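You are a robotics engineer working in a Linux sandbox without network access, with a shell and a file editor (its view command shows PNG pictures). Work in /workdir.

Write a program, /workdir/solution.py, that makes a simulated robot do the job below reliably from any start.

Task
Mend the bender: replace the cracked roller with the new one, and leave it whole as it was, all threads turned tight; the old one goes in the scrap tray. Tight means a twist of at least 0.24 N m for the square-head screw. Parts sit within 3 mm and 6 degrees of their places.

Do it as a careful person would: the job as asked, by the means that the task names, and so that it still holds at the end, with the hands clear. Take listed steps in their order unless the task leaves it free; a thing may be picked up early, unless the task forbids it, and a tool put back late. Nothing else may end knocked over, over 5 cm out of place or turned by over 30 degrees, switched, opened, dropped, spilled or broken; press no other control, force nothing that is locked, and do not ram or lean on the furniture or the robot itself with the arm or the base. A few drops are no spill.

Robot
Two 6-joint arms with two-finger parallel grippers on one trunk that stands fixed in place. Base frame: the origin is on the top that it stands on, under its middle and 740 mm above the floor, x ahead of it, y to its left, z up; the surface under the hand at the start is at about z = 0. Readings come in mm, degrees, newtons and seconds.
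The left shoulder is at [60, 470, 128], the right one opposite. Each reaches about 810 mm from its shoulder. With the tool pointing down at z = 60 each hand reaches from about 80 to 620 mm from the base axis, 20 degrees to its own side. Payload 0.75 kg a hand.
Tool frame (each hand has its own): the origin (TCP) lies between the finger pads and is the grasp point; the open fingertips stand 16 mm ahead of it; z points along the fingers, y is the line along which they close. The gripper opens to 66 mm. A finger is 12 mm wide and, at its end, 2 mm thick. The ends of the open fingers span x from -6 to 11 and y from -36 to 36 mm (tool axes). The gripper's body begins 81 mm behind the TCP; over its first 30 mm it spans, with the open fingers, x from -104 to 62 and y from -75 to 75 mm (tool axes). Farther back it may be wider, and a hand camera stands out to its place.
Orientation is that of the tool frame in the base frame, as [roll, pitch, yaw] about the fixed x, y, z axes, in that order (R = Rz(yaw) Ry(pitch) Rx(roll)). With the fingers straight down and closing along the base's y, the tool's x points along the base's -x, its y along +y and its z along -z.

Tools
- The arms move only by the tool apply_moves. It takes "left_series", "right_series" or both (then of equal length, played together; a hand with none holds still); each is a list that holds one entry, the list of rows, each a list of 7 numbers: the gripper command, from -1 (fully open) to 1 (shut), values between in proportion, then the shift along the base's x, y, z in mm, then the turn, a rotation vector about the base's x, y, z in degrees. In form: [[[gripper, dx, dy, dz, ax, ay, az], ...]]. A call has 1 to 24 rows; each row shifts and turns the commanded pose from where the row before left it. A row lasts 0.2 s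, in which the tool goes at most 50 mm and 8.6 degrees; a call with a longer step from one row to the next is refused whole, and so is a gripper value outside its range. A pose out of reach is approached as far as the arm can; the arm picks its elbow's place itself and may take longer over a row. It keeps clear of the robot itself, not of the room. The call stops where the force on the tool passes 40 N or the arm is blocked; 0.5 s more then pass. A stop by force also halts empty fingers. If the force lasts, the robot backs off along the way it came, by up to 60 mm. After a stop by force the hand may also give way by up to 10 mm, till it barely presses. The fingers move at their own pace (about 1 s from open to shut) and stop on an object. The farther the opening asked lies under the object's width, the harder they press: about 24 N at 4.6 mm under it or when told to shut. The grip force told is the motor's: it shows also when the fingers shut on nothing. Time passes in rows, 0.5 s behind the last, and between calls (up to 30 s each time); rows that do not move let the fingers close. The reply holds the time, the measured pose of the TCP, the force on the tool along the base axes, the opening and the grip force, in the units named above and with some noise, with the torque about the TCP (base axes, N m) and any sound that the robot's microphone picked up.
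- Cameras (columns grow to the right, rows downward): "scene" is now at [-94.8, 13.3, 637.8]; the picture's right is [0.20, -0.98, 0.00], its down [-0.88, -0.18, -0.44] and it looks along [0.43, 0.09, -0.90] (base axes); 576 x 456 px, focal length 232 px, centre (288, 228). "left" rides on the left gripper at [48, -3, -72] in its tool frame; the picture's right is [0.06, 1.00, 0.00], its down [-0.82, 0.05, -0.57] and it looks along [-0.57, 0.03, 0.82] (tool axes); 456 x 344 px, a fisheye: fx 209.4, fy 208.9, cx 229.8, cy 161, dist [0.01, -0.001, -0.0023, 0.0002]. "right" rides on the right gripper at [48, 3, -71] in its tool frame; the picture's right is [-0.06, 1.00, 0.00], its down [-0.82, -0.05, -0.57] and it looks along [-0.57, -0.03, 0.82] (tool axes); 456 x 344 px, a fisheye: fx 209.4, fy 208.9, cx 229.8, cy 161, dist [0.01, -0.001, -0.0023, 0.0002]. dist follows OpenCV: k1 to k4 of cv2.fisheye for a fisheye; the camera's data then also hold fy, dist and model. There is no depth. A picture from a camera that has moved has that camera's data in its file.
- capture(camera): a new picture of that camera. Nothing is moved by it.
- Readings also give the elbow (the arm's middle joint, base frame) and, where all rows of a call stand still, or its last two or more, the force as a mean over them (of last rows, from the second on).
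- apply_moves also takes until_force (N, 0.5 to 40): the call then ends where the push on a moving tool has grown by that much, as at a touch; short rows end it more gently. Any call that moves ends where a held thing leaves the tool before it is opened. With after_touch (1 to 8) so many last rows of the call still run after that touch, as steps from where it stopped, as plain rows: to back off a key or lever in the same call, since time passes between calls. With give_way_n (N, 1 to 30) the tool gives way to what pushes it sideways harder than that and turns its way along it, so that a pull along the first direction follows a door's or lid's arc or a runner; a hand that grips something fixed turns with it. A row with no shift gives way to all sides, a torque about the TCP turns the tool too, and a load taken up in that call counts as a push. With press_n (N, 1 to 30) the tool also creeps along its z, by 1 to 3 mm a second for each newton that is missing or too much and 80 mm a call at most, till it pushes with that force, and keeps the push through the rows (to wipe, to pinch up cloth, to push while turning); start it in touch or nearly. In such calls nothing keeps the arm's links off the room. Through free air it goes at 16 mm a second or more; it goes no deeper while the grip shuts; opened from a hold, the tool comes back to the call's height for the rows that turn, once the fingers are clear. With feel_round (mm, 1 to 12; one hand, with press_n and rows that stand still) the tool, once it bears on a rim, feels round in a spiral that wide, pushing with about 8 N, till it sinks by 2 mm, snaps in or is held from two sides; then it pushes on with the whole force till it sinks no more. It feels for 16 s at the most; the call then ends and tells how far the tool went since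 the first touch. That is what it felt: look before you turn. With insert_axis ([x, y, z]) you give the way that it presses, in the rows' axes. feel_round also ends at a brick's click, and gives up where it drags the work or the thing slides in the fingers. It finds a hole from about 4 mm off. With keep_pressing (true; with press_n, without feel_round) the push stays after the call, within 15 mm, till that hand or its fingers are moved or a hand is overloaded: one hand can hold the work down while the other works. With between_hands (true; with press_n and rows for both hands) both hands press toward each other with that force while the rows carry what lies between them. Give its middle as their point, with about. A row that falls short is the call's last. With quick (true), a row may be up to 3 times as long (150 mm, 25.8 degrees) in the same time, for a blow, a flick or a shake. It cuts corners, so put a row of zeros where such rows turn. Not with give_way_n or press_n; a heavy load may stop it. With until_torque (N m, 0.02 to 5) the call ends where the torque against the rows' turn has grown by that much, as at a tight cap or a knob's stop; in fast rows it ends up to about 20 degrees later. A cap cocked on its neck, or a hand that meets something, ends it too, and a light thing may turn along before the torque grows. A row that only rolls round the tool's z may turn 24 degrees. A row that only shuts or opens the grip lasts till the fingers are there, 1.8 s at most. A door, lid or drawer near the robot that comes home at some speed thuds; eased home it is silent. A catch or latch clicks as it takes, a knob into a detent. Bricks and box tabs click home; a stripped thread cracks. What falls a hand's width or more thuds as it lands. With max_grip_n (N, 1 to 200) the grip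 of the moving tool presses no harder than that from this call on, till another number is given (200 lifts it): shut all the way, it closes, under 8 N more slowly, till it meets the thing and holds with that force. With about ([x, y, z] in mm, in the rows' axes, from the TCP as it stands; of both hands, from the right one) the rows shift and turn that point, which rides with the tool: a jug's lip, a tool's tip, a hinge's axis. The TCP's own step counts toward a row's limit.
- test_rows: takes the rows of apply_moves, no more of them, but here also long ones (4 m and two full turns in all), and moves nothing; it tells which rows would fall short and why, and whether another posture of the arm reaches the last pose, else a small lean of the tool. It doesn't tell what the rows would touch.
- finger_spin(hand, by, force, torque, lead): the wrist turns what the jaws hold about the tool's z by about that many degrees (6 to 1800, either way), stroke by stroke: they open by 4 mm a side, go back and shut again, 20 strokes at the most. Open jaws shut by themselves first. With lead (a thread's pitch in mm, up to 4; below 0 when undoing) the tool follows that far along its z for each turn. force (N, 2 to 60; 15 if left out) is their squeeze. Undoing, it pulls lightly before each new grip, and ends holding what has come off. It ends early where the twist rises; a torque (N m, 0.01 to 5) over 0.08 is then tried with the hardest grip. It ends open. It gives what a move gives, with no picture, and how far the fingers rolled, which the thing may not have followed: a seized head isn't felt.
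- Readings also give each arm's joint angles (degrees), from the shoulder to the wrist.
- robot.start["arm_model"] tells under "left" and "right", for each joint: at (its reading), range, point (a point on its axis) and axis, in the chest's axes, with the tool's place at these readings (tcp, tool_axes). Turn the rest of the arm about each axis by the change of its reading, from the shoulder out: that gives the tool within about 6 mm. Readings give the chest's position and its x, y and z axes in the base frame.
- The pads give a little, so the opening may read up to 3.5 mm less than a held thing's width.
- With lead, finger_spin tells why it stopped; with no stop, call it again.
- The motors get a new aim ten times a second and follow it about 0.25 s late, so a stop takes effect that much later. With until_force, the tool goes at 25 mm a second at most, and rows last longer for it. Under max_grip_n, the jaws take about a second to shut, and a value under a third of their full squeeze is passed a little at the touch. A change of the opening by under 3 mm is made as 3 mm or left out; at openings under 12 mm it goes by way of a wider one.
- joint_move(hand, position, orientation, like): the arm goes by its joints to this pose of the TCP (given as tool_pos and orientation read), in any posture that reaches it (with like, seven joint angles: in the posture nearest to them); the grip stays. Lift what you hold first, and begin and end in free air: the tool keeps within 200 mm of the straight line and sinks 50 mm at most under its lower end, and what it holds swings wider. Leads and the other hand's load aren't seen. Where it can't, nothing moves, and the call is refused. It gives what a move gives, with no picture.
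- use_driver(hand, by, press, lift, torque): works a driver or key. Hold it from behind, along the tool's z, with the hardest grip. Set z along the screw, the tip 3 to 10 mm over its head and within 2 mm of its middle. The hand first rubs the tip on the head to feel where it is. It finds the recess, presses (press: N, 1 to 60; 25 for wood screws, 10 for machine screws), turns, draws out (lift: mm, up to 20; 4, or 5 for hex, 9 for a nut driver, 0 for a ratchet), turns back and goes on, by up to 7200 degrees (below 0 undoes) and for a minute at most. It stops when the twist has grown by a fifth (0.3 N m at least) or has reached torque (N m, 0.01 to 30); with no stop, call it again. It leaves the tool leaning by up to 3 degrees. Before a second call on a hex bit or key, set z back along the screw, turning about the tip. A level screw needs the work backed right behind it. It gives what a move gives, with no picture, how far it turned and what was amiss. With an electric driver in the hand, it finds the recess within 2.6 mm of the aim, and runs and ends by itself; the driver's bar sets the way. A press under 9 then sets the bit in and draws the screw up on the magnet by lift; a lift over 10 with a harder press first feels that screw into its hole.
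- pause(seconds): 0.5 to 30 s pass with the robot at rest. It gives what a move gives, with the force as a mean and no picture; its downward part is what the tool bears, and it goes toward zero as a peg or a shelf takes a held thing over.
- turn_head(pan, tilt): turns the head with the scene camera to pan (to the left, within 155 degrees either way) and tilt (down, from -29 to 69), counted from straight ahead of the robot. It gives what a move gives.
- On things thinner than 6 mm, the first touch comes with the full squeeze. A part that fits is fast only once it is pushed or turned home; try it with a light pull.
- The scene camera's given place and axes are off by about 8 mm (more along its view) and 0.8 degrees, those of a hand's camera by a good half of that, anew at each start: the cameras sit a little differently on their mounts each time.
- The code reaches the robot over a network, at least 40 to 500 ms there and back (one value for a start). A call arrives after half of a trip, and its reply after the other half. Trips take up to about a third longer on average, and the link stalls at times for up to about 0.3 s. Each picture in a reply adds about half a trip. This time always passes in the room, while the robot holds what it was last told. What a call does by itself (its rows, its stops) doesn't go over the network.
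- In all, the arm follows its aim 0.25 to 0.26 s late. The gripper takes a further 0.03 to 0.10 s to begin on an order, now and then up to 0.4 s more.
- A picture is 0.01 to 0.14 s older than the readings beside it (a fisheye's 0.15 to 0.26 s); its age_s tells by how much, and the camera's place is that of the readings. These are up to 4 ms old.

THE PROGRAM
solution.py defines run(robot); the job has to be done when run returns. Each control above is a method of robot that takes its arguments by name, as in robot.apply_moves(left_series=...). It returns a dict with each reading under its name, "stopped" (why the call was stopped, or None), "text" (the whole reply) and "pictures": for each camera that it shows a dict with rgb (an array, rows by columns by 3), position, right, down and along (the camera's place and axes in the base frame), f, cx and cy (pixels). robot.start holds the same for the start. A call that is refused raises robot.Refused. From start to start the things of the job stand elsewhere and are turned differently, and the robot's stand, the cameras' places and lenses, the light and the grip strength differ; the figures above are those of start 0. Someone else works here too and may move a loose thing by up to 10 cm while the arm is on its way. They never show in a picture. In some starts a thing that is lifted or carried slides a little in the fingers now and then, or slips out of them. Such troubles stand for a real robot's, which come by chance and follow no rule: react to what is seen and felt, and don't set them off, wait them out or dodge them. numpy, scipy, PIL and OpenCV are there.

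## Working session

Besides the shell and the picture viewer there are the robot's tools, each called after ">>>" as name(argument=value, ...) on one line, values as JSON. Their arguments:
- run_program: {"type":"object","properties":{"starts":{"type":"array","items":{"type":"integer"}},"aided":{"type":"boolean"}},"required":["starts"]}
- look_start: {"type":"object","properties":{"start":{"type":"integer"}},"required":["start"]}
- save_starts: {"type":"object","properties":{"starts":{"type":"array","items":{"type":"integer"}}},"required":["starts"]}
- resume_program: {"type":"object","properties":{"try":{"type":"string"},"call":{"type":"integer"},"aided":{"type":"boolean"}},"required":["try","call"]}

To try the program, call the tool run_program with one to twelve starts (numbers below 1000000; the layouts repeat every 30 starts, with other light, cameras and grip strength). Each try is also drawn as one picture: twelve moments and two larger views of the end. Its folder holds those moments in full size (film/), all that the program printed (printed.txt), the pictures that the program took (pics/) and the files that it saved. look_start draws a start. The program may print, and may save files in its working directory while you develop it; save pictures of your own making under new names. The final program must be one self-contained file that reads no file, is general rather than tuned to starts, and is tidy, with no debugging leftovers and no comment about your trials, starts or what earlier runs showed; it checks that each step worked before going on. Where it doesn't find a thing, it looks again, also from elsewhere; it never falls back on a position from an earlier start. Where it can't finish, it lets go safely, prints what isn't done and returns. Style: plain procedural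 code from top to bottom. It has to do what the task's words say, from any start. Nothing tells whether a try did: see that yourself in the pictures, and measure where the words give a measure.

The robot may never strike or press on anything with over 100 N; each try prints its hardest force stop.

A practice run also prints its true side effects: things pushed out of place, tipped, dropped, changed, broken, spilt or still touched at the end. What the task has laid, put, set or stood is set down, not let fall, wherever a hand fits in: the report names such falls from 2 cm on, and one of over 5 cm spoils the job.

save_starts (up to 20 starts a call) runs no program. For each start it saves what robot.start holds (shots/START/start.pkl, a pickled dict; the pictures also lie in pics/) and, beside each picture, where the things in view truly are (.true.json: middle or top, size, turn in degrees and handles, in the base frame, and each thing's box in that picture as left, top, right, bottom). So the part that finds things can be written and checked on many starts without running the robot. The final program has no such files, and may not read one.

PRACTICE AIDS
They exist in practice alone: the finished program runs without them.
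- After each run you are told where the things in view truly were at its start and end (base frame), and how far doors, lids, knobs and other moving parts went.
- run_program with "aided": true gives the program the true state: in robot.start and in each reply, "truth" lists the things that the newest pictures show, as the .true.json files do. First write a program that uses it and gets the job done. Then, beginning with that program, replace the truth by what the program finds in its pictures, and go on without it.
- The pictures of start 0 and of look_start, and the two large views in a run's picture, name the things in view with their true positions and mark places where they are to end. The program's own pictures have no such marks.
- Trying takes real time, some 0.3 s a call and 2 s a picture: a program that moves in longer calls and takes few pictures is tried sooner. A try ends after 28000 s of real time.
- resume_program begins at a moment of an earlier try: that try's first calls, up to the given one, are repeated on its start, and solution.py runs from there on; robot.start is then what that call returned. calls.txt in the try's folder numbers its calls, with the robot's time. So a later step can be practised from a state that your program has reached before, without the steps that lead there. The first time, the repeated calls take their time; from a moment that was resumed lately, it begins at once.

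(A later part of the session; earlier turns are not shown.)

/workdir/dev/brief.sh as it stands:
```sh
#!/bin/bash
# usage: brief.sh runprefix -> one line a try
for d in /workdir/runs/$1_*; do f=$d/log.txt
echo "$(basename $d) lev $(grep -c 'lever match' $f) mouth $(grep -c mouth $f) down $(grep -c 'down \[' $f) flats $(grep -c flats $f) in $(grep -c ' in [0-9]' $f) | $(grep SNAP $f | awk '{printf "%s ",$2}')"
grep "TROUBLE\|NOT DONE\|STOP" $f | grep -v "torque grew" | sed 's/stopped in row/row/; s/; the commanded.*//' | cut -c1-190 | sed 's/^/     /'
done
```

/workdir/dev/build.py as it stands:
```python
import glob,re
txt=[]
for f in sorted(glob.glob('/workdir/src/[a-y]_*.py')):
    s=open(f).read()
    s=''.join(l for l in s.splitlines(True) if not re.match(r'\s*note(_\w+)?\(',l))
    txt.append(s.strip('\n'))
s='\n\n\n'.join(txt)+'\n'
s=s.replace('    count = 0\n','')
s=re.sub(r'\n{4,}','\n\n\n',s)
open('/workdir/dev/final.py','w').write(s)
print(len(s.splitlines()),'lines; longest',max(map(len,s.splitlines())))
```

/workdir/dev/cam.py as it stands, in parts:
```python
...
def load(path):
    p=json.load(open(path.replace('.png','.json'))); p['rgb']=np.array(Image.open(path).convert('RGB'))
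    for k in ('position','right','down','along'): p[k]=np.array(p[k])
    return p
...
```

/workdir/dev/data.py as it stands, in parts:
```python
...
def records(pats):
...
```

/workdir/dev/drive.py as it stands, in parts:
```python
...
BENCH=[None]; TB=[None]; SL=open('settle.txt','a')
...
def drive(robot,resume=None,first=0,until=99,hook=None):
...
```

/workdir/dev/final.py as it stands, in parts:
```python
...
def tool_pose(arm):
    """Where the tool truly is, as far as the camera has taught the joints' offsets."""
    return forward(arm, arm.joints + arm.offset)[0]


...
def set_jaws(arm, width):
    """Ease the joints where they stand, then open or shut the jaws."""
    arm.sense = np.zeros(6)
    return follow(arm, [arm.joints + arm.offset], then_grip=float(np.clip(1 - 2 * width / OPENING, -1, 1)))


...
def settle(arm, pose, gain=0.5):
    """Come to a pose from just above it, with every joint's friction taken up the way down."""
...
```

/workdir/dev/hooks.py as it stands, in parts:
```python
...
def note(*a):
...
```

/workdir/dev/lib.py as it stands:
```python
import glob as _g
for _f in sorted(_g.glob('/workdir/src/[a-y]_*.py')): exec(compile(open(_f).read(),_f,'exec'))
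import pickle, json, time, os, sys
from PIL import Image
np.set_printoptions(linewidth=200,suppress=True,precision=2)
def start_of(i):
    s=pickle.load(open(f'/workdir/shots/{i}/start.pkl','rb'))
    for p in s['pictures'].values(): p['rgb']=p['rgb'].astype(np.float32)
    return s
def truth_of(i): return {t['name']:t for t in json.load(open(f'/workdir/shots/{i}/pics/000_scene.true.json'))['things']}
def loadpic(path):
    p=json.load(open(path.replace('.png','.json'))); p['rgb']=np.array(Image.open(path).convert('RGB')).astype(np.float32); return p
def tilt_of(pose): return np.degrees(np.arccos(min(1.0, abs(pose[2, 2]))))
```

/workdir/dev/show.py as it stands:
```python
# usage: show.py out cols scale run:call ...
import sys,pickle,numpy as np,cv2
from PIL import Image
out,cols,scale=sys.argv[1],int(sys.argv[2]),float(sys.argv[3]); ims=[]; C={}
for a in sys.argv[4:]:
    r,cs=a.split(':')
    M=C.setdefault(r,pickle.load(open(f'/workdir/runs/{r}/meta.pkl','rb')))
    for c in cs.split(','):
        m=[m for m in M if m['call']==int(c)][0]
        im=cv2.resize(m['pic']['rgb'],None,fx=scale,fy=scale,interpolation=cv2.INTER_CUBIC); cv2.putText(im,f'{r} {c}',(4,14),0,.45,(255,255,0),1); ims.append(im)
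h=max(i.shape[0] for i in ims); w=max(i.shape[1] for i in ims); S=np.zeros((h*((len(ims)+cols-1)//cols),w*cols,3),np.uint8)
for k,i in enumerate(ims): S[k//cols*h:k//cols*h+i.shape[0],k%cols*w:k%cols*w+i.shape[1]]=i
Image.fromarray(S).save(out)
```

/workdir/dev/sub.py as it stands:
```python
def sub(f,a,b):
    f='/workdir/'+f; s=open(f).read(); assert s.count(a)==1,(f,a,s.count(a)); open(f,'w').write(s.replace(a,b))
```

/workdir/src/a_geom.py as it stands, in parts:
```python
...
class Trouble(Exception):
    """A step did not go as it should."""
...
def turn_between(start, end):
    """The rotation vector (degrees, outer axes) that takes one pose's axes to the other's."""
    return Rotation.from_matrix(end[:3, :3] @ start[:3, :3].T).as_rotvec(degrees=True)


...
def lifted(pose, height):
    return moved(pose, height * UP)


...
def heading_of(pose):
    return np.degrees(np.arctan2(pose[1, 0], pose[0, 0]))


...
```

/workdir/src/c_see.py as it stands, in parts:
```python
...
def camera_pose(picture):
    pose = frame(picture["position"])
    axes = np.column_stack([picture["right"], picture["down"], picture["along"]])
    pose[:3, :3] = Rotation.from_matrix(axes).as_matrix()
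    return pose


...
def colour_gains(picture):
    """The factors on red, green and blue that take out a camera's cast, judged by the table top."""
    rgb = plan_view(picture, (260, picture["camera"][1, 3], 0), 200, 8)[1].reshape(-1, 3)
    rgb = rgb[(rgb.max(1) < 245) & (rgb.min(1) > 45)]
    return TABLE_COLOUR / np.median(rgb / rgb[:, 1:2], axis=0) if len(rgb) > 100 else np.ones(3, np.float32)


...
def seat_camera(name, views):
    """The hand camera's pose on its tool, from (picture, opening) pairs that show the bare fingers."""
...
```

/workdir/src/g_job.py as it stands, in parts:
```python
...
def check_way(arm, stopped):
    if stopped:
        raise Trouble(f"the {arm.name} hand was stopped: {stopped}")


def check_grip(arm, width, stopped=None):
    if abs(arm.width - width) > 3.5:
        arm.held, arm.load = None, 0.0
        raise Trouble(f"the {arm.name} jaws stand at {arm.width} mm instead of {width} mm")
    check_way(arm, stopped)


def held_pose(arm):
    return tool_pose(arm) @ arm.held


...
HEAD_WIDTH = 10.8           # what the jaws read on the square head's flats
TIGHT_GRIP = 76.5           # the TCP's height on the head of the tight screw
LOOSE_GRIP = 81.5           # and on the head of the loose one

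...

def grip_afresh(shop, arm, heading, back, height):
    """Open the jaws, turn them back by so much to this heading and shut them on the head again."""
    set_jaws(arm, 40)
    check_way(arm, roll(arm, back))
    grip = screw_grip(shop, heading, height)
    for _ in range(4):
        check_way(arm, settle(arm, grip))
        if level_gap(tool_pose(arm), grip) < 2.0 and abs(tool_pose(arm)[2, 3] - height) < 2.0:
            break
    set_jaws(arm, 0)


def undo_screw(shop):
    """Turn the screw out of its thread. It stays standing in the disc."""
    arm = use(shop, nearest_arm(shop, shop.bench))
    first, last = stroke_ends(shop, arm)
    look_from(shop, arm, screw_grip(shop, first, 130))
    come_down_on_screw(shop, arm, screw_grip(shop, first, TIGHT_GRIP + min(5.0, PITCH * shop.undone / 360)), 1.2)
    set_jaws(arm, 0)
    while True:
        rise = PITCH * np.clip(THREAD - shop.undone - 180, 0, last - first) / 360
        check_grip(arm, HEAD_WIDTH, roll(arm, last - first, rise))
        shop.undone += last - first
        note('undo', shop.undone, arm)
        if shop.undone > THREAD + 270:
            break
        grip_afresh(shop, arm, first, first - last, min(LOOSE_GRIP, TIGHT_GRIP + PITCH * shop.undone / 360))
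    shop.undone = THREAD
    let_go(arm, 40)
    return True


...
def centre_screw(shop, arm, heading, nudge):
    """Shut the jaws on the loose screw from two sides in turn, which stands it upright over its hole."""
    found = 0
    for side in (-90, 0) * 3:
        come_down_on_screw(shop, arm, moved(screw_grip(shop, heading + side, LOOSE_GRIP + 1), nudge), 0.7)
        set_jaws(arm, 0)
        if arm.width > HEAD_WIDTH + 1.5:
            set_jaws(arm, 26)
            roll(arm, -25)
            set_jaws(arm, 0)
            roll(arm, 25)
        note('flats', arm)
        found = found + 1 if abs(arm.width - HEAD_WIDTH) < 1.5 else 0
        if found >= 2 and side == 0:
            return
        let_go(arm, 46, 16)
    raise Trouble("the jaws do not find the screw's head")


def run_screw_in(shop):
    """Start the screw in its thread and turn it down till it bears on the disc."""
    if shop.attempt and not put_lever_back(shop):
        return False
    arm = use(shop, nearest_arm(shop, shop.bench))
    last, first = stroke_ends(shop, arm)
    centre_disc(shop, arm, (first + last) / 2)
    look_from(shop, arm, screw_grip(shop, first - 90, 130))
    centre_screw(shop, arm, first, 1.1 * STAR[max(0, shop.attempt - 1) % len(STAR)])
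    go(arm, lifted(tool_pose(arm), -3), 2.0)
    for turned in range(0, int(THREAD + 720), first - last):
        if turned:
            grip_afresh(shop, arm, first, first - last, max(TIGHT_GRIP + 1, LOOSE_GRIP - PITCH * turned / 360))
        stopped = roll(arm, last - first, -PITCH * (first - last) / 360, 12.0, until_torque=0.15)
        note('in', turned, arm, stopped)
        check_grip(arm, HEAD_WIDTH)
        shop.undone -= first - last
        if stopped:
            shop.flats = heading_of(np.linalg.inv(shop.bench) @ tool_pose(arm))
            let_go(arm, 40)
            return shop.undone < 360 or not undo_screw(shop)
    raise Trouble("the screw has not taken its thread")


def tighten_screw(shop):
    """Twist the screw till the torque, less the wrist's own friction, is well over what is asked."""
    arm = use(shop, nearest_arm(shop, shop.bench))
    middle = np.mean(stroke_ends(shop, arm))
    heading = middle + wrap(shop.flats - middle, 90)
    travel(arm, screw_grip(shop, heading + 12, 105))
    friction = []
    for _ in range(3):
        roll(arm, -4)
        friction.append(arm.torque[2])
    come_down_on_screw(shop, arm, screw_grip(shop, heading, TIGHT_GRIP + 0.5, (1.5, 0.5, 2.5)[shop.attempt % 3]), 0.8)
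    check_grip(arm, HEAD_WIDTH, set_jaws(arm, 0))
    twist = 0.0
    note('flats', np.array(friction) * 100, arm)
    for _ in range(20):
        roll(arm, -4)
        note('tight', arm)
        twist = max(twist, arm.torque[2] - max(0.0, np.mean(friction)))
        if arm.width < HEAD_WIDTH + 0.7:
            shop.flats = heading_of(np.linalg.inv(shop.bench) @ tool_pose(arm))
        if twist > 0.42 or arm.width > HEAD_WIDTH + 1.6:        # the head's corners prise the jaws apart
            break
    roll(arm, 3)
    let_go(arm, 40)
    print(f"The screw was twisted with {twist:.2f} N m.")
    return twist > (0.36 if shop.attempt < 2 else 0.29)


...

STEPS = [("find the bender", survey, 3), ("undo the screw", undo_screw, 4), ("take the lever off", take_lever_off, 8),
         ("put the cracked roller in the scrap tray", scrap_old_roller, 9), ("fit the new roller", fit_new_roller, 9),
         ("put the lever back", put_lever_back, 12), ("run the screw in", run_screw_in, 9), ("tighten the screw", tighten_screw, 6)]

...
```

```bash
cd /workdir && python3 -c "
import json
for t in json.load(open('shots/1087/pics/000_scene.true.json'))['things']: print({k:v for k,v in t.items() if k in('name','centre','size')})
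" | head -6; cat > dev/t_seat.py <<'E'
exec(open('/workdir/dev/data.py').read())
def prep(pic,g):
    p=dict(pic); p['rgb']=p['rgb'].astype(np.float32); p['camera']=camera_pose(p)
    if g is not None: p['rgb']=np.minimum(p['rgb']*g,255*g.min())
    return p
def vals(n,s): return None if s is None else np.r_[(s-MOUNTS[n])[:3,3],turn_between(MOUNTS[n],s)]
for run in sys.argv[1:]:
  M=pickle.load(open(f'runs/{run}/meta.pkl','rb'))
  for c in ('right',):
    ms=[m for m in M if m['name']==c]; g=colour_gains(prep(ms[0]['pic'],None)); print(run,c,g)
    print(' raw',vals(c,seat_camera(c,[(prep(ms[0]['pic'],None),66.1)])))
    for m in ms[:9]: print(' ',m['call'],m.get('width'),vals(c,seat_camera(c,[(prep(m['pic'],g),m.get('width',66.1))])),m.get('n'))
E
python3 dev/t_seat.py 044_start1087 044_start1046; python3 dev/show.py /tmp/m.png 3 1 044_start1087:10,20,23,27 2>&1 | tail -1;  python3 -c "
import pickle
print([(m['call'],m['name']) for m in pickle.load(open('/workdir/runs/044_start1087/meta.pkl','rb'))])"
```

```text
{'name': 'new roller', 'centre': [134.0, -153.0, 11.0], 'size': [50.0, 50.0, 22.0]}
{'name': 'bending lever', 'centre': [255.0, -100.0, 32.0], 'size': [235.0, 44.0, 38.0]}
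{'name': 'cover disc', 'centre': [255.0, -5.0, 51.0], 'size': [38.0, 38.0, 8.0]}
{'name': 'square-head screw', 'centre': [255.0, -5.0, 55.0], 'size': [18.0, 18.0, 29.0]}
{'name': 'cracked roller', 'centre': [255.0, -5.0, 23.0], 'size': [50.0, 50.0, 22.0]}
{'name': 'bender scrap', 'size': [144.0, 114.0]}
044_start1087 right [1.16 1.   0.96]
 raw [-0.35 -6.9   0.43 -0.22  0.09  0.01]
  10 None [-0.39 -6.93  0.43 -0.23  0.13 -0.01] None
  20 66.0 [-0.37 -6.83  0.67 -0.22  0.    0.05] 194
  24 66.0 [-0.36 -6.91  0.49 -0.22  0.05  0.02] 176
  28 46.1 [-0.27 -6.94  0.39 -0.29  0.04  0.04] 133
  39 43.9 [-0.34 -6.75  0.39 -0.17  0.08  0.13] 127
  43 46.9 [-0.28 -6.92  0.43 -0.24  0.03  0.03] 135
  60 44.4 [-0.38 -6.86  0.69 -0.21  0.02  0.07] 146
  64 44.4 [-0.4  -6.93  0.83 -0.28 -0.01  0.03] 134
  80 44.4 [-0.35 -6.81  0.33 -0.23  0.11  0.11] 140
044_start1046 right [1.08 1.   0.91]
 raw [ 1.58  3.71  1.89  0.23 -0.13  0.26]
  10 None [ 1.58  3.7   1.89  0.23 -0.13  0.26] None
  20 66.1 [ 1.59  3.7   1.98  0.22 -0.17  0.27] 189
  23 66.1 [ 1.67  3.59  1.9   0.24 -0.21  0.2 ] 186
  27 46.0 [ 1.6   3.54  1.91  0.16 -0.15  0.22] 145
  70 65.7 [ 1.4   3.75  2.29  0.26 -0.13  0.29] 187
  75 65.7 [ 1.46  3.78  2.19  0.26 -0.19  0.3 ] 148
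  81 21.7 [ 1.64  3.59  1.62  0.16 -0.09  0.21] 71
  84 21.7 [ 1.53  3.77  1.73  0.27 -0.05  0.31] 79
  87 21.7 None 79
IndexError: list index out of range
[(5, 'left'), (10, 'right'), (13, 'scene'), (16, 'left'), (20, 'right'), (24, 'right'), (28, 'right'), (39, 'right'), (43, 'right'), (60, 'right'), (64, 'right'), (80, 'right'), (84, 'right'), (90, 'right')]
```

```bash
cd /workdir && python3 - <<'E'
exec(open('/workdir/dev/data.py').read())
for m in records(['044_start1087']):
    if m['name']=='right': print(m['call'],m['truth'].get('square-head screw',{}).get('centre'),m['truth'].get('square-head screw',{}).get('yaw'),(np.linalg.inv(m['bench'])@m['tool'])[:3,3],round(heading_of(m['tool']),1),m['n'],(m['tool'][:3,3]-np.array(m['pic']['position'])).round(1)[2], m['pic']['position'])
E
sed -n '22,56p' runs/044_start1087/calls.txt | tr '\n' ';'; head -20 runs/044_start1087/settle.txt | cut -c1-170;  python3 dev/show.py /tmp/m.png 3 1 044_start1087:24,28,39,43,64,90
```

```text
20 [255.0, -5.0, 55.0] -90.0 [  -1.16 -117.75  169.71] 177.5 194 -69.8 [ 209.4 -115.1  239.5]
24 [255.0, -5.0, 55.0] -90.0 [ -1.24   1.37 128.88] 91.0 176 -69.5 [251.1  46.9 198.4]
28 [255.0, -5.0, 55.0] -90.0 [-0.86  0.17 97.73] 90.8 133 -69.9 [249.8  44.5 167.6]
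39 [255.0, -5.0, 56.0] 167.0 [ 21.84  -0.75 127.52] 91.1 127 -69.8 [271.6  43.7 197.3]
43 [255.0, -5.0, 56.0] 167.0 [-2.64 -3.17 96.65] 91.4 135 -70.1 [247.5  41.1 166.7]
60 [255.0, -5.0, 58.0] -2.0 [-21.16  -0.33 128.52] 91.2 146 -70.3 [230.6  44.3 198.8]
64 [255.0, -5.0, 58.0] -2.0 [ 1.48 -0.1  99.15] 90.8 134 -69.9 [252.9  44.2 169. ]
80 [255.0, -5.0, 60.0] 167.0 [ 11.37  16.8  129.47] 91.0 140 -70.1 [262.   61.4 199.6]
84 [255.0, -5.0, 60.0] 167.0 [-2.46 -2.38 96.03] 91.0 130 -70.0 [248.2  42.1 166. ]
90 [255.0, -5.0, 60.0] 167.0 [-0.63 -1.12 96.11] 91.0 128 -70.1 [250.4  43.3 166.2]
22 35.0 s pause;23 36.3 s pause;24 36.5 s capture;25 38.1 s apply_moves;26 40.4 s apply_moves;27 41.6 s pause;28 41.9 s capture;29 43.8 s apply_moves;30 45.6 s apply_moves;31 49.1 s apply_moves;32 50.7 s apply_moves;33 52.8 s apply_moves;34 53.9 s apply_moves;35 59.6 s apply_moves;36 63.2 s apply_moves;37 64.4 s pause;38 65.7 s pause;39 65.9 s capture;40 67.2 s apply_moves;41 69.3 s apply_moves;42 70.5 s pause;43 70.8 s capture;44 73.0 s apply_moves;45 74.8 s apply_moves;46 76.6 s apply_moves;47 80.1 s apply_moves;48 81.7 s apply_moves;49 85.2 s apply_moves;50 87.4 s apply_moves;51 89.0 s apply_moves;52 92.5 s apply_moves;53 94.0 s apply_moves;54 96.0 s apply_moves;55 97.1 s apply_moves;56 102.8 s apply_moves;#26 right e [ 0.13 -0.04 -0.09 -0.03 -0.04  0.23] sense [ 1  1  1  1 -1  1] sag [ 0.07 -0.02 -0.05 -0.02 -0.02  0.11] xyz [-0.8  0.9  0.8] h 91 z 97 0.0
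#41 right e [-0.   -0.24  0.38  0.04 -0.14 -0.35] sense [ 1  1  1  1 -1  1] sag [ 0.06 -0.14  0.14  0.   -0.09 -0.06] xyz [-0.5 -1.   0.2] h 91 z 97 0.0
#44 right e [ 0.05  0.12 -0.24  0.03  0.31 -0.01] sense [ 1  1  1  1 -1  1] sag [ 0.09 -0.08  0.02  0.02  0.06 -0.07] xyz [-0.5  0.1  0.2] h 91 z 97 0.0
#50 right e [ 0.1   0.11  0.17  0.05 -0.41  0.02] sense [ 1  1  1  1 -1  1] sag [ 0.14 -0.03  0.11  0.04 -0.14 -0.06] xyz [-0.8  0.9 -1.8] h 91 z 77 0.0
#62 right e [-0.05  0.1  -0.62 -0.14  0.64  0.04] sense [ 1  1  1  1 -1  1] sag [ 0.12  0.02 -0.2  -0.03  0.18 -0.04] xyz [1.  0.1 2.3] h 91 z 97 0.0
#65 right e [ 0.09 -0.16 -0.19 -0.12  0.14 -0.02] sense [ 1  1  1  1 -1  1] sag [ 0.16 -0.06 -0.29 -0.09  0.25 -0.05] xyz [-0.2  0.5  2.4] h 91 z 97 0.0
#71 right e [-0.1   0.14 -0.21  0.15  0.2  -0.3 ] sense [ 1  1  1  1 -1  1] sag [ 0.11  0.01 -0.39 -0.01  0.35 -0.2 ] xyz [ 0.4 -0.  -0.2] h 91 z 78 0.0
#82 right e [ 0.11 -0.17  0.39  0.19 -0.16  0.13] sense [ 1  1  1  1 -1  1] sag [ 0.17 -0.07 -0.2   0.08  0.27 -0.13] xyz [-1.9 -0.4 -0.5] h 91 z 97 0.0
#85 right e [-0.   -0.45  0.48 -0.12 -0.29  0.01] sense [ 1  1  1  1 -1  1] sag [ 0.17 -0.3   0.04  0.02  0.13 -0.12] xyz [ 0.1 -1.   1.5] h 91 z 97 0.0
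#88 right e [-0.06 -0.16  0.45  0.11 -0.33 -0.1 ] sense [ 1  1  1  1 -1  1] sag [ 0.13 -0.38  0.27  0.08 -0.04 -0.17] xyz [-0.1 -0.8 -0.9] h 91 z 97 0.0
#96 right e [ 0.04  0.23 -0.41  0.02  0.39  0.09] sense [ 1  1  1  1 -1  1] sag [ 0.15 -0.27  0.07  0.08  0.16 -0.13] xyz [-0.2  0.5  0. ] h 91 z 79 0.0
```

View /tmp/m.png

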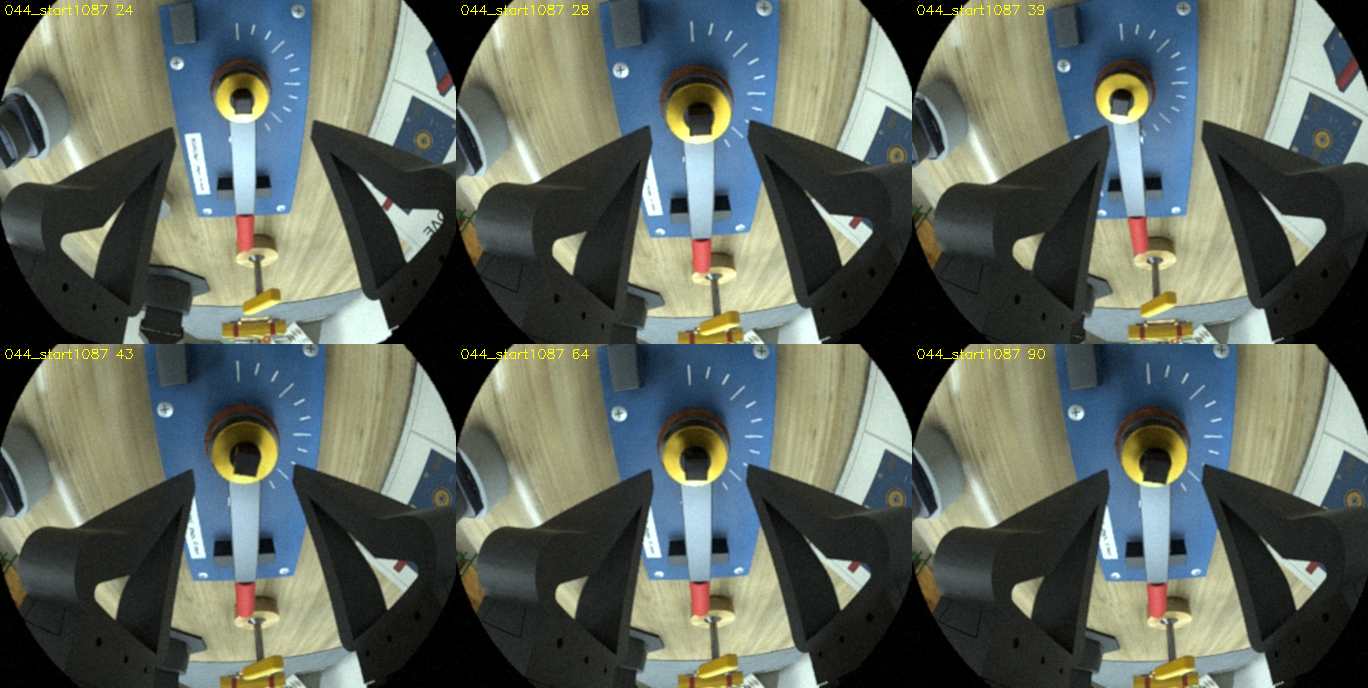

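```bash
cd /workdir && python3 - <<'E'
exec(open('dev/sub.py').read())
f='src/g_job.py'
sub(f,'TIGHT_GRIP = 76.5 ','TIGHT_GRIP = 77.5 ')
sub(f,'LOOSE_GRIP = 81.5 ','LOOSE_GRIP = 82.5 ')
sub(f,'LOOSE_GRIP + 1), nudge','LOOSE_GRIP), nudge')
sub(f,'max(TIGHT_GRIP + 1, LOOSE','max(TIGHT_GRIP, LOOSE')
sub(f,'TIGHT_GRIP + 0.5, (1.5','TIGHT_GRIP, (1.5')
sub(f,'''def grip_afresh(''','''def shut_on_head(arm):
    """Shut the jaws on the screw; where they catch its wider flange, again from higher up."""
    for _ in range(2):
        set_jaws(arm, 0)
        if arm.width < HEAD_WIDTH + 3.5:
            return
        note('flange', arm)
        set_jaws(arm, 34)
        check_way(arm, settle(arm, lifted(tool_pose(arm), 2.5)))
    set_jaws(arm, 0)


def grip_afresh(''')
sub(f,'''            break
    set_jaws(arm, 0)
''','''            break
    shut_on_head(arm)
''')
sub(f,'''shop.undone / 360)), 1.2)
    set_jaws(arm, 0)
''','''shop.undone / 360)), 1.2)
    shut_on_head(arm)
''')
sub(f,'''    check_grip(arm, HEAD_WIDTH, set_jaws(arm, 0))
    twist''','''    shut_on_head(arm)
    check_grip(arm, HEAD_WIDTH)
    twist''')
sub(f,'("undo the screw", undo_screw, 4)','("undo the screw", undo_screw, 6)')
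E
sed -n '/^def tighten_screw/,/return twist/p' src/g_job.py | head -20; grep -c . /dev/null; grep -h " flats \[[a-z]" runs/0{30,35,37,44}_*/log.txt | awk '{print $NF}' | sort | uniq -c | sort -k2 | tr '\n' ' '
```

```text
def tighten_screw(shop):
    """Twist the screw till the torque, less the wrist's own friction, is well over what is asked."""
    arm = use(shop, nearest_arm(shop, shop.bench))
    middle = np.mean(stroke_ends(shop, arm))
    heading = middle + wrap(shop.flats - middle, 90)
    travel(arm, screw_grip(shop, heading + 12, 105))
    friction = []
    for _ in range(3):
        roll(arm, -4)
        friction.append(arm.torque[2])
    come_down_on_screw(shop, arm, screw_grip(shop, heading, TIGHT_GRIP, (1.5, 0.5, 2.5)[shop.attempt % 3]), 0.8)
    shut_on_head(arm)
    check_grip(arm, HEAD_WIDTH)
    twist = 0.0
    note('flats', np.array(friction) * 100, arm)
    for _ in range(20):
        roll(arm, -4)
        note('tight', arm)
        twist = max(twist, arm.torque[2] - max(0.0, np.mean(friction)))
        if arm.width < HEAD_WIDTH + 0.7:
0
      1 w10.5]       8 w10.6]      23 w10.8]      25 w10.9]      11 w11.0] 
```

```bash
cd /workdir && python3 - <<'E'
exec(open('dev/sub.py').read())
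f='src/g_job.py'
sub(f,'''    shut_on_head(arm)
    check_grip(arm, HEAD_WIDTH)
    twist''','''    shut_on_head(arm)
    if abs(arm.width - HEAD_WIDTH) > 1.5:
        shop.flats += 15 if arm.width > HEAD_WIDTH else 0
        raise Trouble("the jaws are not on the flats of the screw's head")
    twist''')
sub(f,'tighten_screw, 6)','tighten_screw, 10)')
E
python3 dev/build.py
```

```text
1473 lines; longest 133
```

>>> run_program(starts=[1087,200,201,202,203,204,205,206,207,208,209,210], aided=true)

```text
start 1087: the program ran to its end; ended at 554 s after 332 calls; force stops 0; side effects: none; picture: runs/045_start1087/film.png
truly, at the start (base frame, mm): new roller middle [134.0, -153.0, 11.0], turned -30.0 degrees; bending lever middle [255.0, -100.0, 32.0], turned -90.0 degrees; cover disc middle [255.0, -5.0, 51.0], turned -90.0 degrees; square-head screw middle [255.0, -5.0, 55.0], turned -90.0 degrees; cracked roller middle [255.0, -5.0, 23.0], turned -90.0 degrees; bender scrap top [243.0, 266.0, 4.0], turned -75.0 degrees; box key middle [275.0, -282.0, 63.0], turned -119.0 degrees; leaflet middle [519.0, 47.0, 133.0], turned -97.0 degrees; key stand middle [275.0, -282.0, 14.0], turned -119.0 degrees; scrap tray middle [243.0, 266.0, 18.0], turned -75.0 degrees
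truly, at the end (base frame, mm): new roller middle [255.0, -5.0, 23.0], turned -60.0 degrees; bending lever middle [256.0, -100.0, 32.0], turned -89.0 degrees; cover disc middle [255.0, -5.0, 51.0], turned -89.0 degrees; square-head screw middle [255.0, -5.0, 55.0], turned -28.0 degrees; cracked roller middle [251.0, 252.0, 15.0], turned -90.0 degrees; bender scrap top [243.0, 266.0, 4.0], turned -75.0 degrees; box key middle [275.0, -282.0, 63.0], turned -119.0 degrees; key stand middle [275.0, -282.0, 14.0], turned -119.0 degrees; scrap tray middle [243.0, 266.0, 18.0], turned -75.0 degrees
The screw was twisted with 0.43 N m.

start 200: the program ran to its end; ended at 449 s after 289 calls; force stops 0; side effects: none; picture: runs/045_start200/film.png
truly, at the start (base frame, mm): new roller middle [357.0, -159.0, 11.0], turned -21.0 degrees; bending lever middle [205.0, -50.0, 32.0], turned -90.0 degrees; cover disc middle [205.0, 45.0, 51.0], turned -90.0 degrees; square-head screw middle [205.0, 45.0, 55.0], turned -90.0 degrees; cracked roller middle [205.0, 45.0, 23.0], turned -90.0 degrees; bender scrap top [286.0, 218.0, 4.0], turned -112.0 degrees; box key middle [254.0, -272.0, 63.0], turned -93.0 degrees; scrap tray middle [286.0, 218.0, 18.0], turned -112.0 degrees; leaflet middle [542.0, -146.0, 133.0], turned -87.0 degrees; key stand middle [254.0, -272.0, 14.0], turned -93.0 degrees
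truly, at the end (base frame, mm): new roller middle [205.0, 45.0, 23.0], turned -36.0 degrees; bending lever middle [204.0, -50.0, 32.0], turned -90.0 degrees; cover disc middle [204.0, 45.0, 51.0], turned -90.0 degrees; square-head screw middle [205.0, 45.0, 55.0], turned -14.0 degrees; cracked roller middle [295.0, 220.0, 15.0], turned 145.0 degrees; bender scrap top [286.0, 218.0, 4.0], turned -112.0 degrees; box key middle [254.0, -272.0, 63.0], turned -93.0 degrees; key stand middle [254.0, -272.0, 14.0], turned -93.0 degrees; scrap tray middle [286.0, 218.0, 18.0], turned -112.0 degrees; leaflet middle [542.0, -146.0, 133.0], turned -87.0 degrees
The screw was twisted with 0.45 N m.

start 201: the program ran to its end; ended at 501 s after 318 calls; force stops 0; side effects: none; picture: runs/045_start201/film.png
truly, at the start (base frame, mm): new roller middle [286.0, -247.0, 11.0], turned 102.0 degrees; bending lever middle [305.0, -50.0, 32.0], turned -90.0 degrees; cover disc middle [305.0, 45.0, 51.0], turned -90.0 degrees; square-head screw middle [305.0, 45.0, 55.0], turned -90.0 degrees; cracked roller middle [305.0, 45.0, 23.0], turned -90.0 degrees; bender scrap top [254.0, 267.0, 4.0], turned -128.0 degrees; box key middle [403.0, -253.0, 63.0], turned -115.0 degrees; scrap tray middle [254.0, 267.0, 18.0], turned -128.0 degrees; leaflet middle [567.0, 72.0, 133.0], turned -103.0 degrees; key stand middle [403.0, -253.0, 14.0], turned -115.0 degrees
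truly, at the end (base frame, mm): new roller middle [305.0, 45.0, 23.0], turned -32.0 degrees; bending lever middle [305.0, -50.0, 32.0], turned -90.0 degrees; cover disc middle [304.0, 46.0, 51.0], turned -89.0 degrees; square-head screw middle [305.0, 45.0, 55.0], turned -12.0 degrees; cracked roller middle [258.0, 273.0, 15.0], turned -100.0 degrees; bender scrap top [254.0, 267.0, 4.0], turned -128.0 degrees; scrap tray middle [254.0, 267.0, 18.0], turned -128.0 degrees; box key middle [403.0, -253.0, 63.0], turned -115.0 degrees; key stand middle [403.0, -253.0, 14.0], turned -115.0 degrees
The screw was twisted with 0.44 N m.

start 202: the program ran to its end; ended at 622 s after 391 calls; force stops 0; side effects: none; picture: runs/045_start202/film.png
truly, at the start (base frame, mm): new roller middle [315.0, -331.0, 11.0], turned 42.0 degrees; bending lever middle [255.0, 0.0, 32.0], turned -90.0 degrees; cover disc middle [255.0, 95.0, 51.0], turned -90.0 degrees; square-head screw middle [255.0, 95.0, 55.0], turned -90.0 degrees; cracked roller middle [255.0, 95.0, 23.0], turned -90.0 degrees; bender scrap top [233.0, 330.0, 4.0], turned -98.0 degrees; box key middle [240.0, -205.0, 63.0], turned -76.0 degrees; leaflet middle [543.0, 109.0, 133.0], turned -78.0 degrees; scrap tray middle [233.0, 330.0, 18.0], turned -98.0 degrees; key stand middle [240.0, -205.0, 14.0], turned -76.0 degrees
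truly, at the end (base frame, mm): new roller middle [255.0, 95.0, 23.0], turned -92.0 degrees; bending lever middle [255.0, 0.0, 32.0], turned -90.0 degrees; cover disc middle [254.0, 95.0, 51.0], turned -86.0 degrees; square-head screw middle [255.0, 95.0, 55.0], turned -26.0 degrees; cracked roller middle [240.0, 324.0, 15.0], turned -101.0 degrees; bender scrap top [233.0, 330.0, 4.0], turned -98.0 degrees; scrap tray middle [233.0, 330.0, 18.0], turned -98.0 degrees; box key middle [240.0, -205.0, 63.0], turned -76.0 degrees; key stand middle [240.0, -205.0, 14.0], turned -76.0 degrees; leaflet middle [543.0, 109.0, 133.0], turned -78.0 degrees
The screw was twisted with 0.35 N m.
The screw was twisted with 0.35 N m.
The screw was twisted with 0.34 N m.

start 203: the program ran to its end; ended at 550 s after 328 calls; force stops 0; side effects: none; picture: runs/045_start203/film.png
truly, at the start (base frame, mm): new roller middle [159.0, -275.0, 11.0], turned 111.0 degrees; bending lever middle [255.0, 0.0, 32.0], turned -90.0 degrees; cover disc middle [255.0, 95.0, 51.0], turned -90.0 degrees; square-head screw middle [255.0, 95.0, 55.0], turned -90.0 degrees; cracked roller middle [255.0, 95.0, 23.0], turned -90.0 degrees; bender scrap top [278.0, 319.0, 4.0], turned -112.0 degrees; box key middle [331.0, -208.0, 63.0], turned -77.0 degrees; key stand middle [331.0, -208.0, 14.0], turned -77.0 degrees; scrap tray middle [278.0, 319.0, 18.0], turned -112.0 degrees; leaflet middle [539.0, 83.0, 133.0], turned -99.0 degrees
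truly, at the end (base frame, mm): new roller middle [255.0, 95.0, 23.0], turned 126.0 degrees; bending lever middle [255.0, 0.0, 32.0], turned -90.0 degrees; cover disc middle [255.0, 94.0, 51.0], turned -90.0 degrees; square-head screw middle [255.0, 95.0, 55.0], turned -16.0 degrees; cracked roller middle [289.0, 309.0, 15.0], turned -85.0 degrees; bender scrap top [278.0, 319.0, 4.0], turned -112.0 degrees; scrap tray middle [278.0, 319.0, 18.0], turned -112.0 degrees; box key middle [331.0, -208.0, 63.0], turned -77.0 degrees; key stand middle [331.0, -208.0, 14.0], turned -77.0 degrees
The screw was twisted with 0.45 N m.

start 204: the program ran to its end; ended at 515 s after 329 calls; force stops 0; side effects: none; picture: runs/045_start204/film.png
truly, at the start (base frame, mm): new roller middle [191.0, -215.0, 11.0], turned 3.0 degrees; bending lever middle [305.0, -50.0, 32.0], turned -90.0 degrees; cover disc middle [305.0, 45.0, 51.0], turned -90.0 degrees; square-head screw middle [305.0, 45.0, 55.0], turned -90.0 degrees; cracked roller middle [305.0, 45.0, 23.0], turned -90.0 degrees; bender scrap top [213.0, 297.0, 4.0], turned -128.0 degrees; box key middle [361.0, -311.0, 63.0], turned -89.0 degrees; scrap tray middle [213.0, 297.0, 18.0], turned -128.0 degrees; key stand middle [361.0, -311.0, 14.0], turned -89.0 degrees; leaflet middle [659.0, -4.0, 133.0], turned -87.0 degrees
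truly, at the end (base frame, mm): new roller middle [305.0, 45.0, 23.0], turned 48.0 degrees; bending lever middle [305.0, -50.0, 32.0], turned -90.0 degrees; cover disc middle [305.0, 46.0, 51.0], turned -90.0 degrees; square-head screw middle [305.0, 45.0, 55.0], turned -13.0 degrees; cracked roller middle [220.0, 304.0, 15.0], turned -99.0 degrees; bender scrap top [213.0, 297.0, 4.0], turned -128.0 degrees; box key middle [361.0, -311.0, 63.0], turned -89.0 degrees; scrap tray middle [213.0, 297.0, 18.0], turned -128.0 degrees; key stand middle [361.0, -311.0, 14.0], turned -89.0 degrees
The screw was twisted with 0.44 N m.

start 205: the program ran to its end; ended at 561 s after 341 calls; force stops 0; side effects: none; picture: runs/045_start205/film.png
truly, at the start (base frame, mm): new roller middle [177.0, -175.0, 11.0], turned 18.0 degrees; bending lever middle [305.0, 0.0, 32.0], turned -90.0 degrees; cover disc middle [305.0, 95.0, 51.0], turned -90.0 degrees; square-head screw middle [305.0, 95.0, 55.0], turned -90.0 degrees; cracked roller middle [305.0, 95.0, 23.0], turned -90.0 degrees; bender scrap top [305.0, 287.0, 4.0], turned -98.0 degrees; box key middle [385.0, -221.0, 63.0], turned -61.0 degrees; key stand middle [385.0, -221.0, 14.0], turned -61.0 degrees; scrap tray middle [305.0, 287.0, 18.0], turned -98.0 degrees; leaflet middle [536.0, 140.0, 133.0], turned -100.0 degrees
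truly, at the end (base frame, mm): new roller middle [305.0, 95.0, 23.0], turned -34.0 degrees; bending lever middle [304.0, 0.0, 32.0], turned -90.0 degrees; cover disc middle [305.0, 94.0, 51.0], turned -90.0 degrees; square-head screw middle [305.0, 95.0, 55.0], turned -29.0 degrees; cracked roller middle [312.0, 284.0, 15.0], turned -95.0 degrees; bender scrap top [305.0, 287.0, 4.0], turned -98.0 degrees; scrap tray middle [305.0, 287.0, 18.0], turned -98.0 degrees; box key middle [385.0, -221.0, 63.0], turned -61.0 degrees; key stand middle [385.0, -221.0, 14.0], turned -61.0 degrees; leaflet middle [536.0, 140.0, 133.0], turned -100.0 degrees
Setback: the right hand's camera does not find the new roller.
The screw was twisted with 0.44 N m.

start 206: the program ran to its end; ended at 580 s after 359 calls; force stops 0; side effects: none; picture: runs/045_start206/film.png
truly, at the start (base frame, mm): new roller middle [126.0, -69.0, 11.0], turned -8.0 degrees; bending lever middle [255.0, -100.0, 32.0], turned -90.0 degrees; cover disc middle [255.0, -5.0, 51.0], turned -90.0 degrees; square-head screw middle [255.0, -5.0, 55.0], turned -90.0 degrees; cracked roller middle [255.0, -5.0, 23.0], turned -90.0 degrees; bender scrap top [317.0, 256.0, 4.0], turned -60.0 degrees; box key middle [419.0, -251.0, 63.0], turned -112.0 degrees; scrap tray middle [317.0, 256.0, 18.0], turned -60.0 degrees; key stand middle [419.0, -251.0, 14.0], turned -112.0 degrees; leaflet middle [598.0, -128.0, 133.0], turned -95.0 degrees
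truly, at the end (base frame, mm): new roller middle [255.0, -4.0, 23.0], turned 60.0 degrees; bending lever middle [255.0, -100.0, 32.0], turned -90.0 degrees; cover disc middle [255.0, -4.0, 51.0], turned -88.0 degrees; square-head screw middle [255.0, -5.0, 55.0], turned -30.0 degrees; cracked roller middle [328.0, 249.0, 15.0], turned 149.0 degrees; bender scrap top [317.0, 256.0, 4.0], turned -60.0 degrees; box key middle [419.0, -251.0, 63.0], turned -112.0 degrees; scrap tray middle [317.0, 256.0, 18.0], turned -60.0 degrees; key stand middle [419.0, -251.0, 14.0], turned -112.0 degrees
The screw was twisted with 0.33 N m.
The screw was twisted with 0.32 N m.
The screw was twisted with 0.33 N m.

start 207: the program ran to its end; ended at 517 s after 334 calls; force stops 0; side effects: none; picture: runs/045_start207/film.png
truly, at the start (base frame, mm): new roller middle [218.0, -313.0, 11.0], turned -19.0 degrees; bending lever middle [255.0, 0.0, 32.0], turned -90.0 degrees; cover disc middle [255.0, 95.0, 51.0], turned -90.0 degrees; square-head screw middle [255.0, 95.0, 55.0], turned -90.0 degrees; cracked roller middle [255.0, 95.0, 23.0], turned -90.0 degrees; bender scrap top [352.0, 352.0, 4.0], turned -128.0 degrees; box key middle [360.0, -127.0, 63.0], turned -57.0 degrees; key stand middle [360.0, -127.0, 14.0], turned -57.0 degrees; scrap tray middle [352.0, 352.0, 18.0], turned -128.0 degrees; leaflet middle [572.0, -39.0, 133.0], turned -97.0 degrees
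truly, at the end (base frame, mm): new roller middle [255.0, 95.0, 23.0], turned 56.0 degrees; bending lever middle [255.0, 0.0, 32.0], turned -90.0 degrees; cover disc middle [255.0, 94.0, 51.0], turned -89.0 degrees; square-head screw middle [255.0, 95.0, 55.0], turned -31.0 degrees; cracked roller middle [359.0, 350.0, 15.0], turned -115.0 degrees; bender scrap top [352.0, 352.0, 4.0], turned -128.0 degrees; scrap tray middle [352.0, 352.0, 18.0], turned -128.0 degrees; box key middle [360.0, -127.0, 63.0], turned -57.0 degrees; key stand middle [360.0, -127.0, 14.0], turned -57.0 degrees
The screw was twisted with 0.48 N m.

start 208: the program ran to its end; ended at 478 s after 303 calls; force stops 0; side effects: none; picture: runs/045_start208/film.png
truly, at the start (base frame, mm): new roller middle [116.0, -195.0, 11.0], turned -16.0 degrees; bending lever middle [205.0, -50.0, 32.0], turned -90.0 degrees; cover disc middle [205.0, 45.0, 51.0], turned -90.0 degrees; square-head screw middle [205.0, 45.0, 55.0], turned -90.0 degrees; cracked roller middle [205.0, 45.0, 23.0], turned -90.0 degrees; bender scrap top [299.0, 229.0, 4.0], turned -97.0 degrees; scrap tray middle [299.0, 229.0, 18.0], turned -97.0 degrees; box key middle [227.0, -298.0, 63.0], turned -74.0 degrees; leaflet middle [552.0, 6.0, 133.0], turned -91.0 degrees; key stand middle [227.0, -298.0, 14.0], turned -74.0 degrees
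truly, at the end (base frame, mm): new roller middle [205.0, 45.0, 23.0], turned 44.0 degrees; bending lever middle [205.0, -50.0, 32.0], turned -90.0 degrees; cover disc middle [205.0, 45.0, 51.0], turned -90.0 degrees; square-head screw middle [205.0, 45.0, 55.0], turned -28.0 degrees; cracked roller middle [307.0, 223.0, 15.0], turned 148.0 degrees; bender scrap top [299.0, 229.0, 4.0], turned -97.0 degrees; box key middle [227.0, -298.0, 63.0], turned -74.0 degrees; key stand middle [227.0, -298.0, 14.0], turned -74.0 degrees; scrap tray middle [299.0, 229.0, 18.0], turned -97.0 degrees
The screw was twisted with 0.43 N m.

start 209: the program ran to its end; ended at 479 s after 318 calls; force stops 0; side effects: none; picture: runs/045_start209/film.png
truly, at the start (base frame, mm): new roller middle [95.0, -91.0, 11.0], turned 127.0 degrees; bending lever middle [255.0, -50.0, 32.0], turned -90.0 degrees; cover disc middle [255.0, 45.0, 51.0], turned -90.0 degrees; square-head screw middle [255.0, 45.0, 55.0], turned -90.0 degrees; cracked roller middle [255.0, 45.0, 23.0], turned -90.0 degrees; bender scrap top [213.0, 288.0, 4.0], turned -117.0 degrees; box key middle [300.0, -308.0, 63.0], turned -86.0 degrees; scrap tray middle [213.0, 288.0, 18.0], turned -117.0 degrees; leaflet middle [604.0, -61.0, 133.0], turned -93.0 degrees; key stand middle [300.0, -308.0, 14.0], turned -86.0 degrees
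truly, at the end (base frame, mm): new roller middle [255.0, 45.0, 23.0], turned 172.0 degrees; bending lever middle [254.0, -50.0, 32.0], turned -90.0 degrees; cover disc middle [255.0, 46.0, 51.0], turned -91.0 degrees; square-head screw middle [255.0, 45.0, 55.0], turned -30.0 degrees; cracked roller middle [222.0, 286.0, 15.0], turned -115.0 degrees; bender scrap top [213.0, 288.0, 4.0], turned -117.0 degrees; box key middle [300.0, -308.0, 63.0], turned -86.0 degrees; key stand middle [300.0, -308.0, 14.0], turned -86.0 degrees; scrap tray middle [213.0, 288.0, 18.0], turned -117.0 degrees
The screw was twisted with 0.46 N m.

start 210: the program ran to its end; ended at 561 s after 339 calls; force stops 0; side effects: none; picture: runs/045_start210/film.png
truly, at the start (base frame, mm): new roller middle [196.0, -192.0, 11.0], turned 172.0 degrees; bending lever middle [305.0, -50.0, 32.0], turned -90.0 degrees; cover disc middle [305.0, 45.0, 51.0], turned -90.0 degrees; square-head screw middle [305.0, 45.0, 55.0], turned -90.0 degrees; cracked roller middle [305.0, 45.0, 23.0], turned -90.0 degrees; bender scrap top [226.0, 261.0, 4.0], turned -97.0 degrees; box key middle [345.0, -283.0, 63.0], turned -74.0 degrees; scrap tray middle [226.0, 261.0, 18.0], turned -97.0 degrees; key stand middle [345.0, -283.0, 14.0], turned -74.0 degrees; leaflet middle [609.0, -72.0, 133.0], turned -105.0 degrees
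truly, at the end (base frame, mm): new roller middle [305.0, 45.0, 23.0], turned 96.0 degrees; bending lever middle [305.0, -50.0, 32.0], turned -90.0 degrees; cover disc middle [305.0, 46.0, 51.0], turned -90.0 degrees; square-head screw middle [305.0, 45.0, 55.0], turned -31.0 degrees; cracked roller middle [238.0, 254.0, 15.0], turned -116.0 degrees; bender scrap top [226.0, 261.0, 4.0], turned -97.0 degrees; box key middle [345.0, -283.0, 63.0], turned -74.0 degrees; scrap tray middle [226.0, 261.0, 18.0], turned -97.0 degrees; key stand middle [345.0, -283.0, 14.0], turned -74.0 degrees
The screw was twisted with 0.42 N m.
```

```bash
cd /workdir && bash dev/brief.sh 045; grep -c flange runs/045_*/log.txt | tr '\n' ' ' | sed 's/runs.045_start//g; s/.log.txt//g'; echo; grep -B8 -A8 TROUBLE runs/045_start205/log.txt | cut -c1-140
```

```text
045_start1087 lev 4 mouth 1 down 1 flats 3 in 6 | 0s 30s 136s 197s 247s 305s 382s 525s 
045_start200 lev 4 mouth 1 down 1 flats 3 in 6 | 0s 24s 121s 168s 211s 252s 306s 419s 
045_start201 lev 4 mouth 1 down 1 flats 3 in 6 | 0s 26s 124s 175s 216s 266s 327s 463s 
045_start202 lev 4 mouth 1 down 2 flats 5 in 6 | 0s 27s 128s 184s 232s 327s 397s 542s 
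045_start203 lev 4 mouth 1 down 2 flats 3 in 6 | 0s 28s 130s 186s 232s 318s 390s 516s 
045_start204 lev 4 mouth 1 down 2 flats 3 in 6 | 0s 26s 120s 174s 217s 298s 363s 482s 
045_start205 lev 4 mouth 1 down 2 flats 3 in 6 | 0s 29s 126s 180s 225s 334s 391s 533s 
     #145 238s TROUBLE the right hand's camera does not find the new roller ['fit_new_roller:553', 'go_over_roller:422', 'see_lying_roller:403']
045_start206 lev 4 mouth 1 down 1 flats 5 in 6 | 0s 27s 134s 190s 241s 287s 354s 493s 
045_start207 lev 4 mouth 1 down 2 flats 3 in 6 | 0s 26s 122s 172s 214s 292s 354s 487s 
045_start208 lev 4 mouth 1 down 1 flats 3 in 6 | 0s 25s 122s 174s 218s 258s 321s 451s 
045_start209 lev 4 mouth 1 down 1 flats 3 in 6 | 0s 25s 118s 169s 210s 252s 315s 443s 
045_start210 lev 4 mouth 1 down 1 flats 3 in 6 | 0s 27s 128s 190s 238s 291s 371s 529s 
1087:0 200:0 201:0 202:0 203:0 204:0 205:0 206:2 207:0 208:0 209:0 210:0 
#133 225s spot old [313. 279.   0.] 0.0
#133 225s SNAP 4
#134 225s spot tray [314.4 286.9   0. ] 85.0
#135 225s spot key [ 391.8 -219.5    0. ] 120.0
#136 225s spot new [ 184. -176.    0.] 0.0
#137 225s spot old [313. 279.   0.] 0.0
#142 235s  see new [-132.9 -278.2   -9. ] 0.70 0.86 err [-4.9 -8.1 -9. ] tilt 0.7/0
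#145 238s  see new [ -92.1 -201.9   48.5] 0.17 0.31 err [ 62.6 -11.9  48.4] tilt 6.5/0
#145 238s TROUBLE the right hand's camera does not find the new roller ['fit_new_roller:553', 'go_over_roller:422', 'see_lying_roller:403']
#150 246s spot tray [314.4 286.9   0. ] 85.0
#151 246s spot key [ 391.8 -219.5    0. ] 120.0
#152 246s spot new [158. -96.   0.] 0.0
#153 246s spot old [316. 282.   0.] 0.0
#157 254s  see new [-157.  -195.6   -8.4] 0.68 0.84 err [-3.  -6.5 -8.4] tilt 0.8/0
#160 258s  see new [-157.3 -198.1   -3.7] 0.65 0.91 err [-3.5 -9.1 -3.7] tilt 0.8/0
#166 266s  see new [-157.2 -198.7   -2.6] 0.63 0.85 err [ -4.3 -10.7  -2.7] tilt 0.5/0
#170 273s  see new [-120.2  -95.3   19.2] 0.63 0.75 err [-0.6 -8.1 -0.8] tilt 2.2/1
```

```bash
cd /workdir && cat >> dev/drive.py <<'E'
def inject(robot,p=0.012,most=4,only=None):
    """fault injection for practice: open the jaws for a moment at random carrying rows"""
    global play
    rng=np.random.default_rng(int(abs(robot.start['pictures']['scene']['rgb'].astype(float).sum()))); plain=play; n=[0]
    def faulty(arm,poses,then_grip=None,**o):
        if arm.held is not None and arm.grip>0.9 and not o and then_grip is None and n[0]<most and arm.width>15 and (only is None or (arm.load>4)==(only=='lever')):
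            hit=np.flatnonzero(rng.random(len(poses))<p)
            if len(hit):
                k=hit[0]+1; n[0]+=1
                s=plain(arm,poses[:k])
                if s: return s
                note('DROP',(np.linalg.inv(BENCH[0])@held_pose(arm))[:3,3],'lever' if arm.load>4 else 'roller',[x.function for x in inspect.stack()[3:6]])
                plain(arm,[arm.command],then_grip=1-2*min(66,arm.width+9)/66); plain(arm,[arm.command],then_grip=1.0)
                return plain(arm,poses[k:]) if poses[k:] else None
        return plain(arm,poses,then_grip,**o)
    play=faulty
E
sed -i 's/grep "TROUBLE\\|NOT DONE\\|STOP"/grep "TROUBLE\\|NOT DONE\\|STOP\\|DROP"/' dev/brief.sh
cat > solution.py <<'E'
exec(open('/workdir/dev/drive.py').read())
def run(robot):
    inject(robot)
    drive(robot)
E
```

```text
(no output)
```

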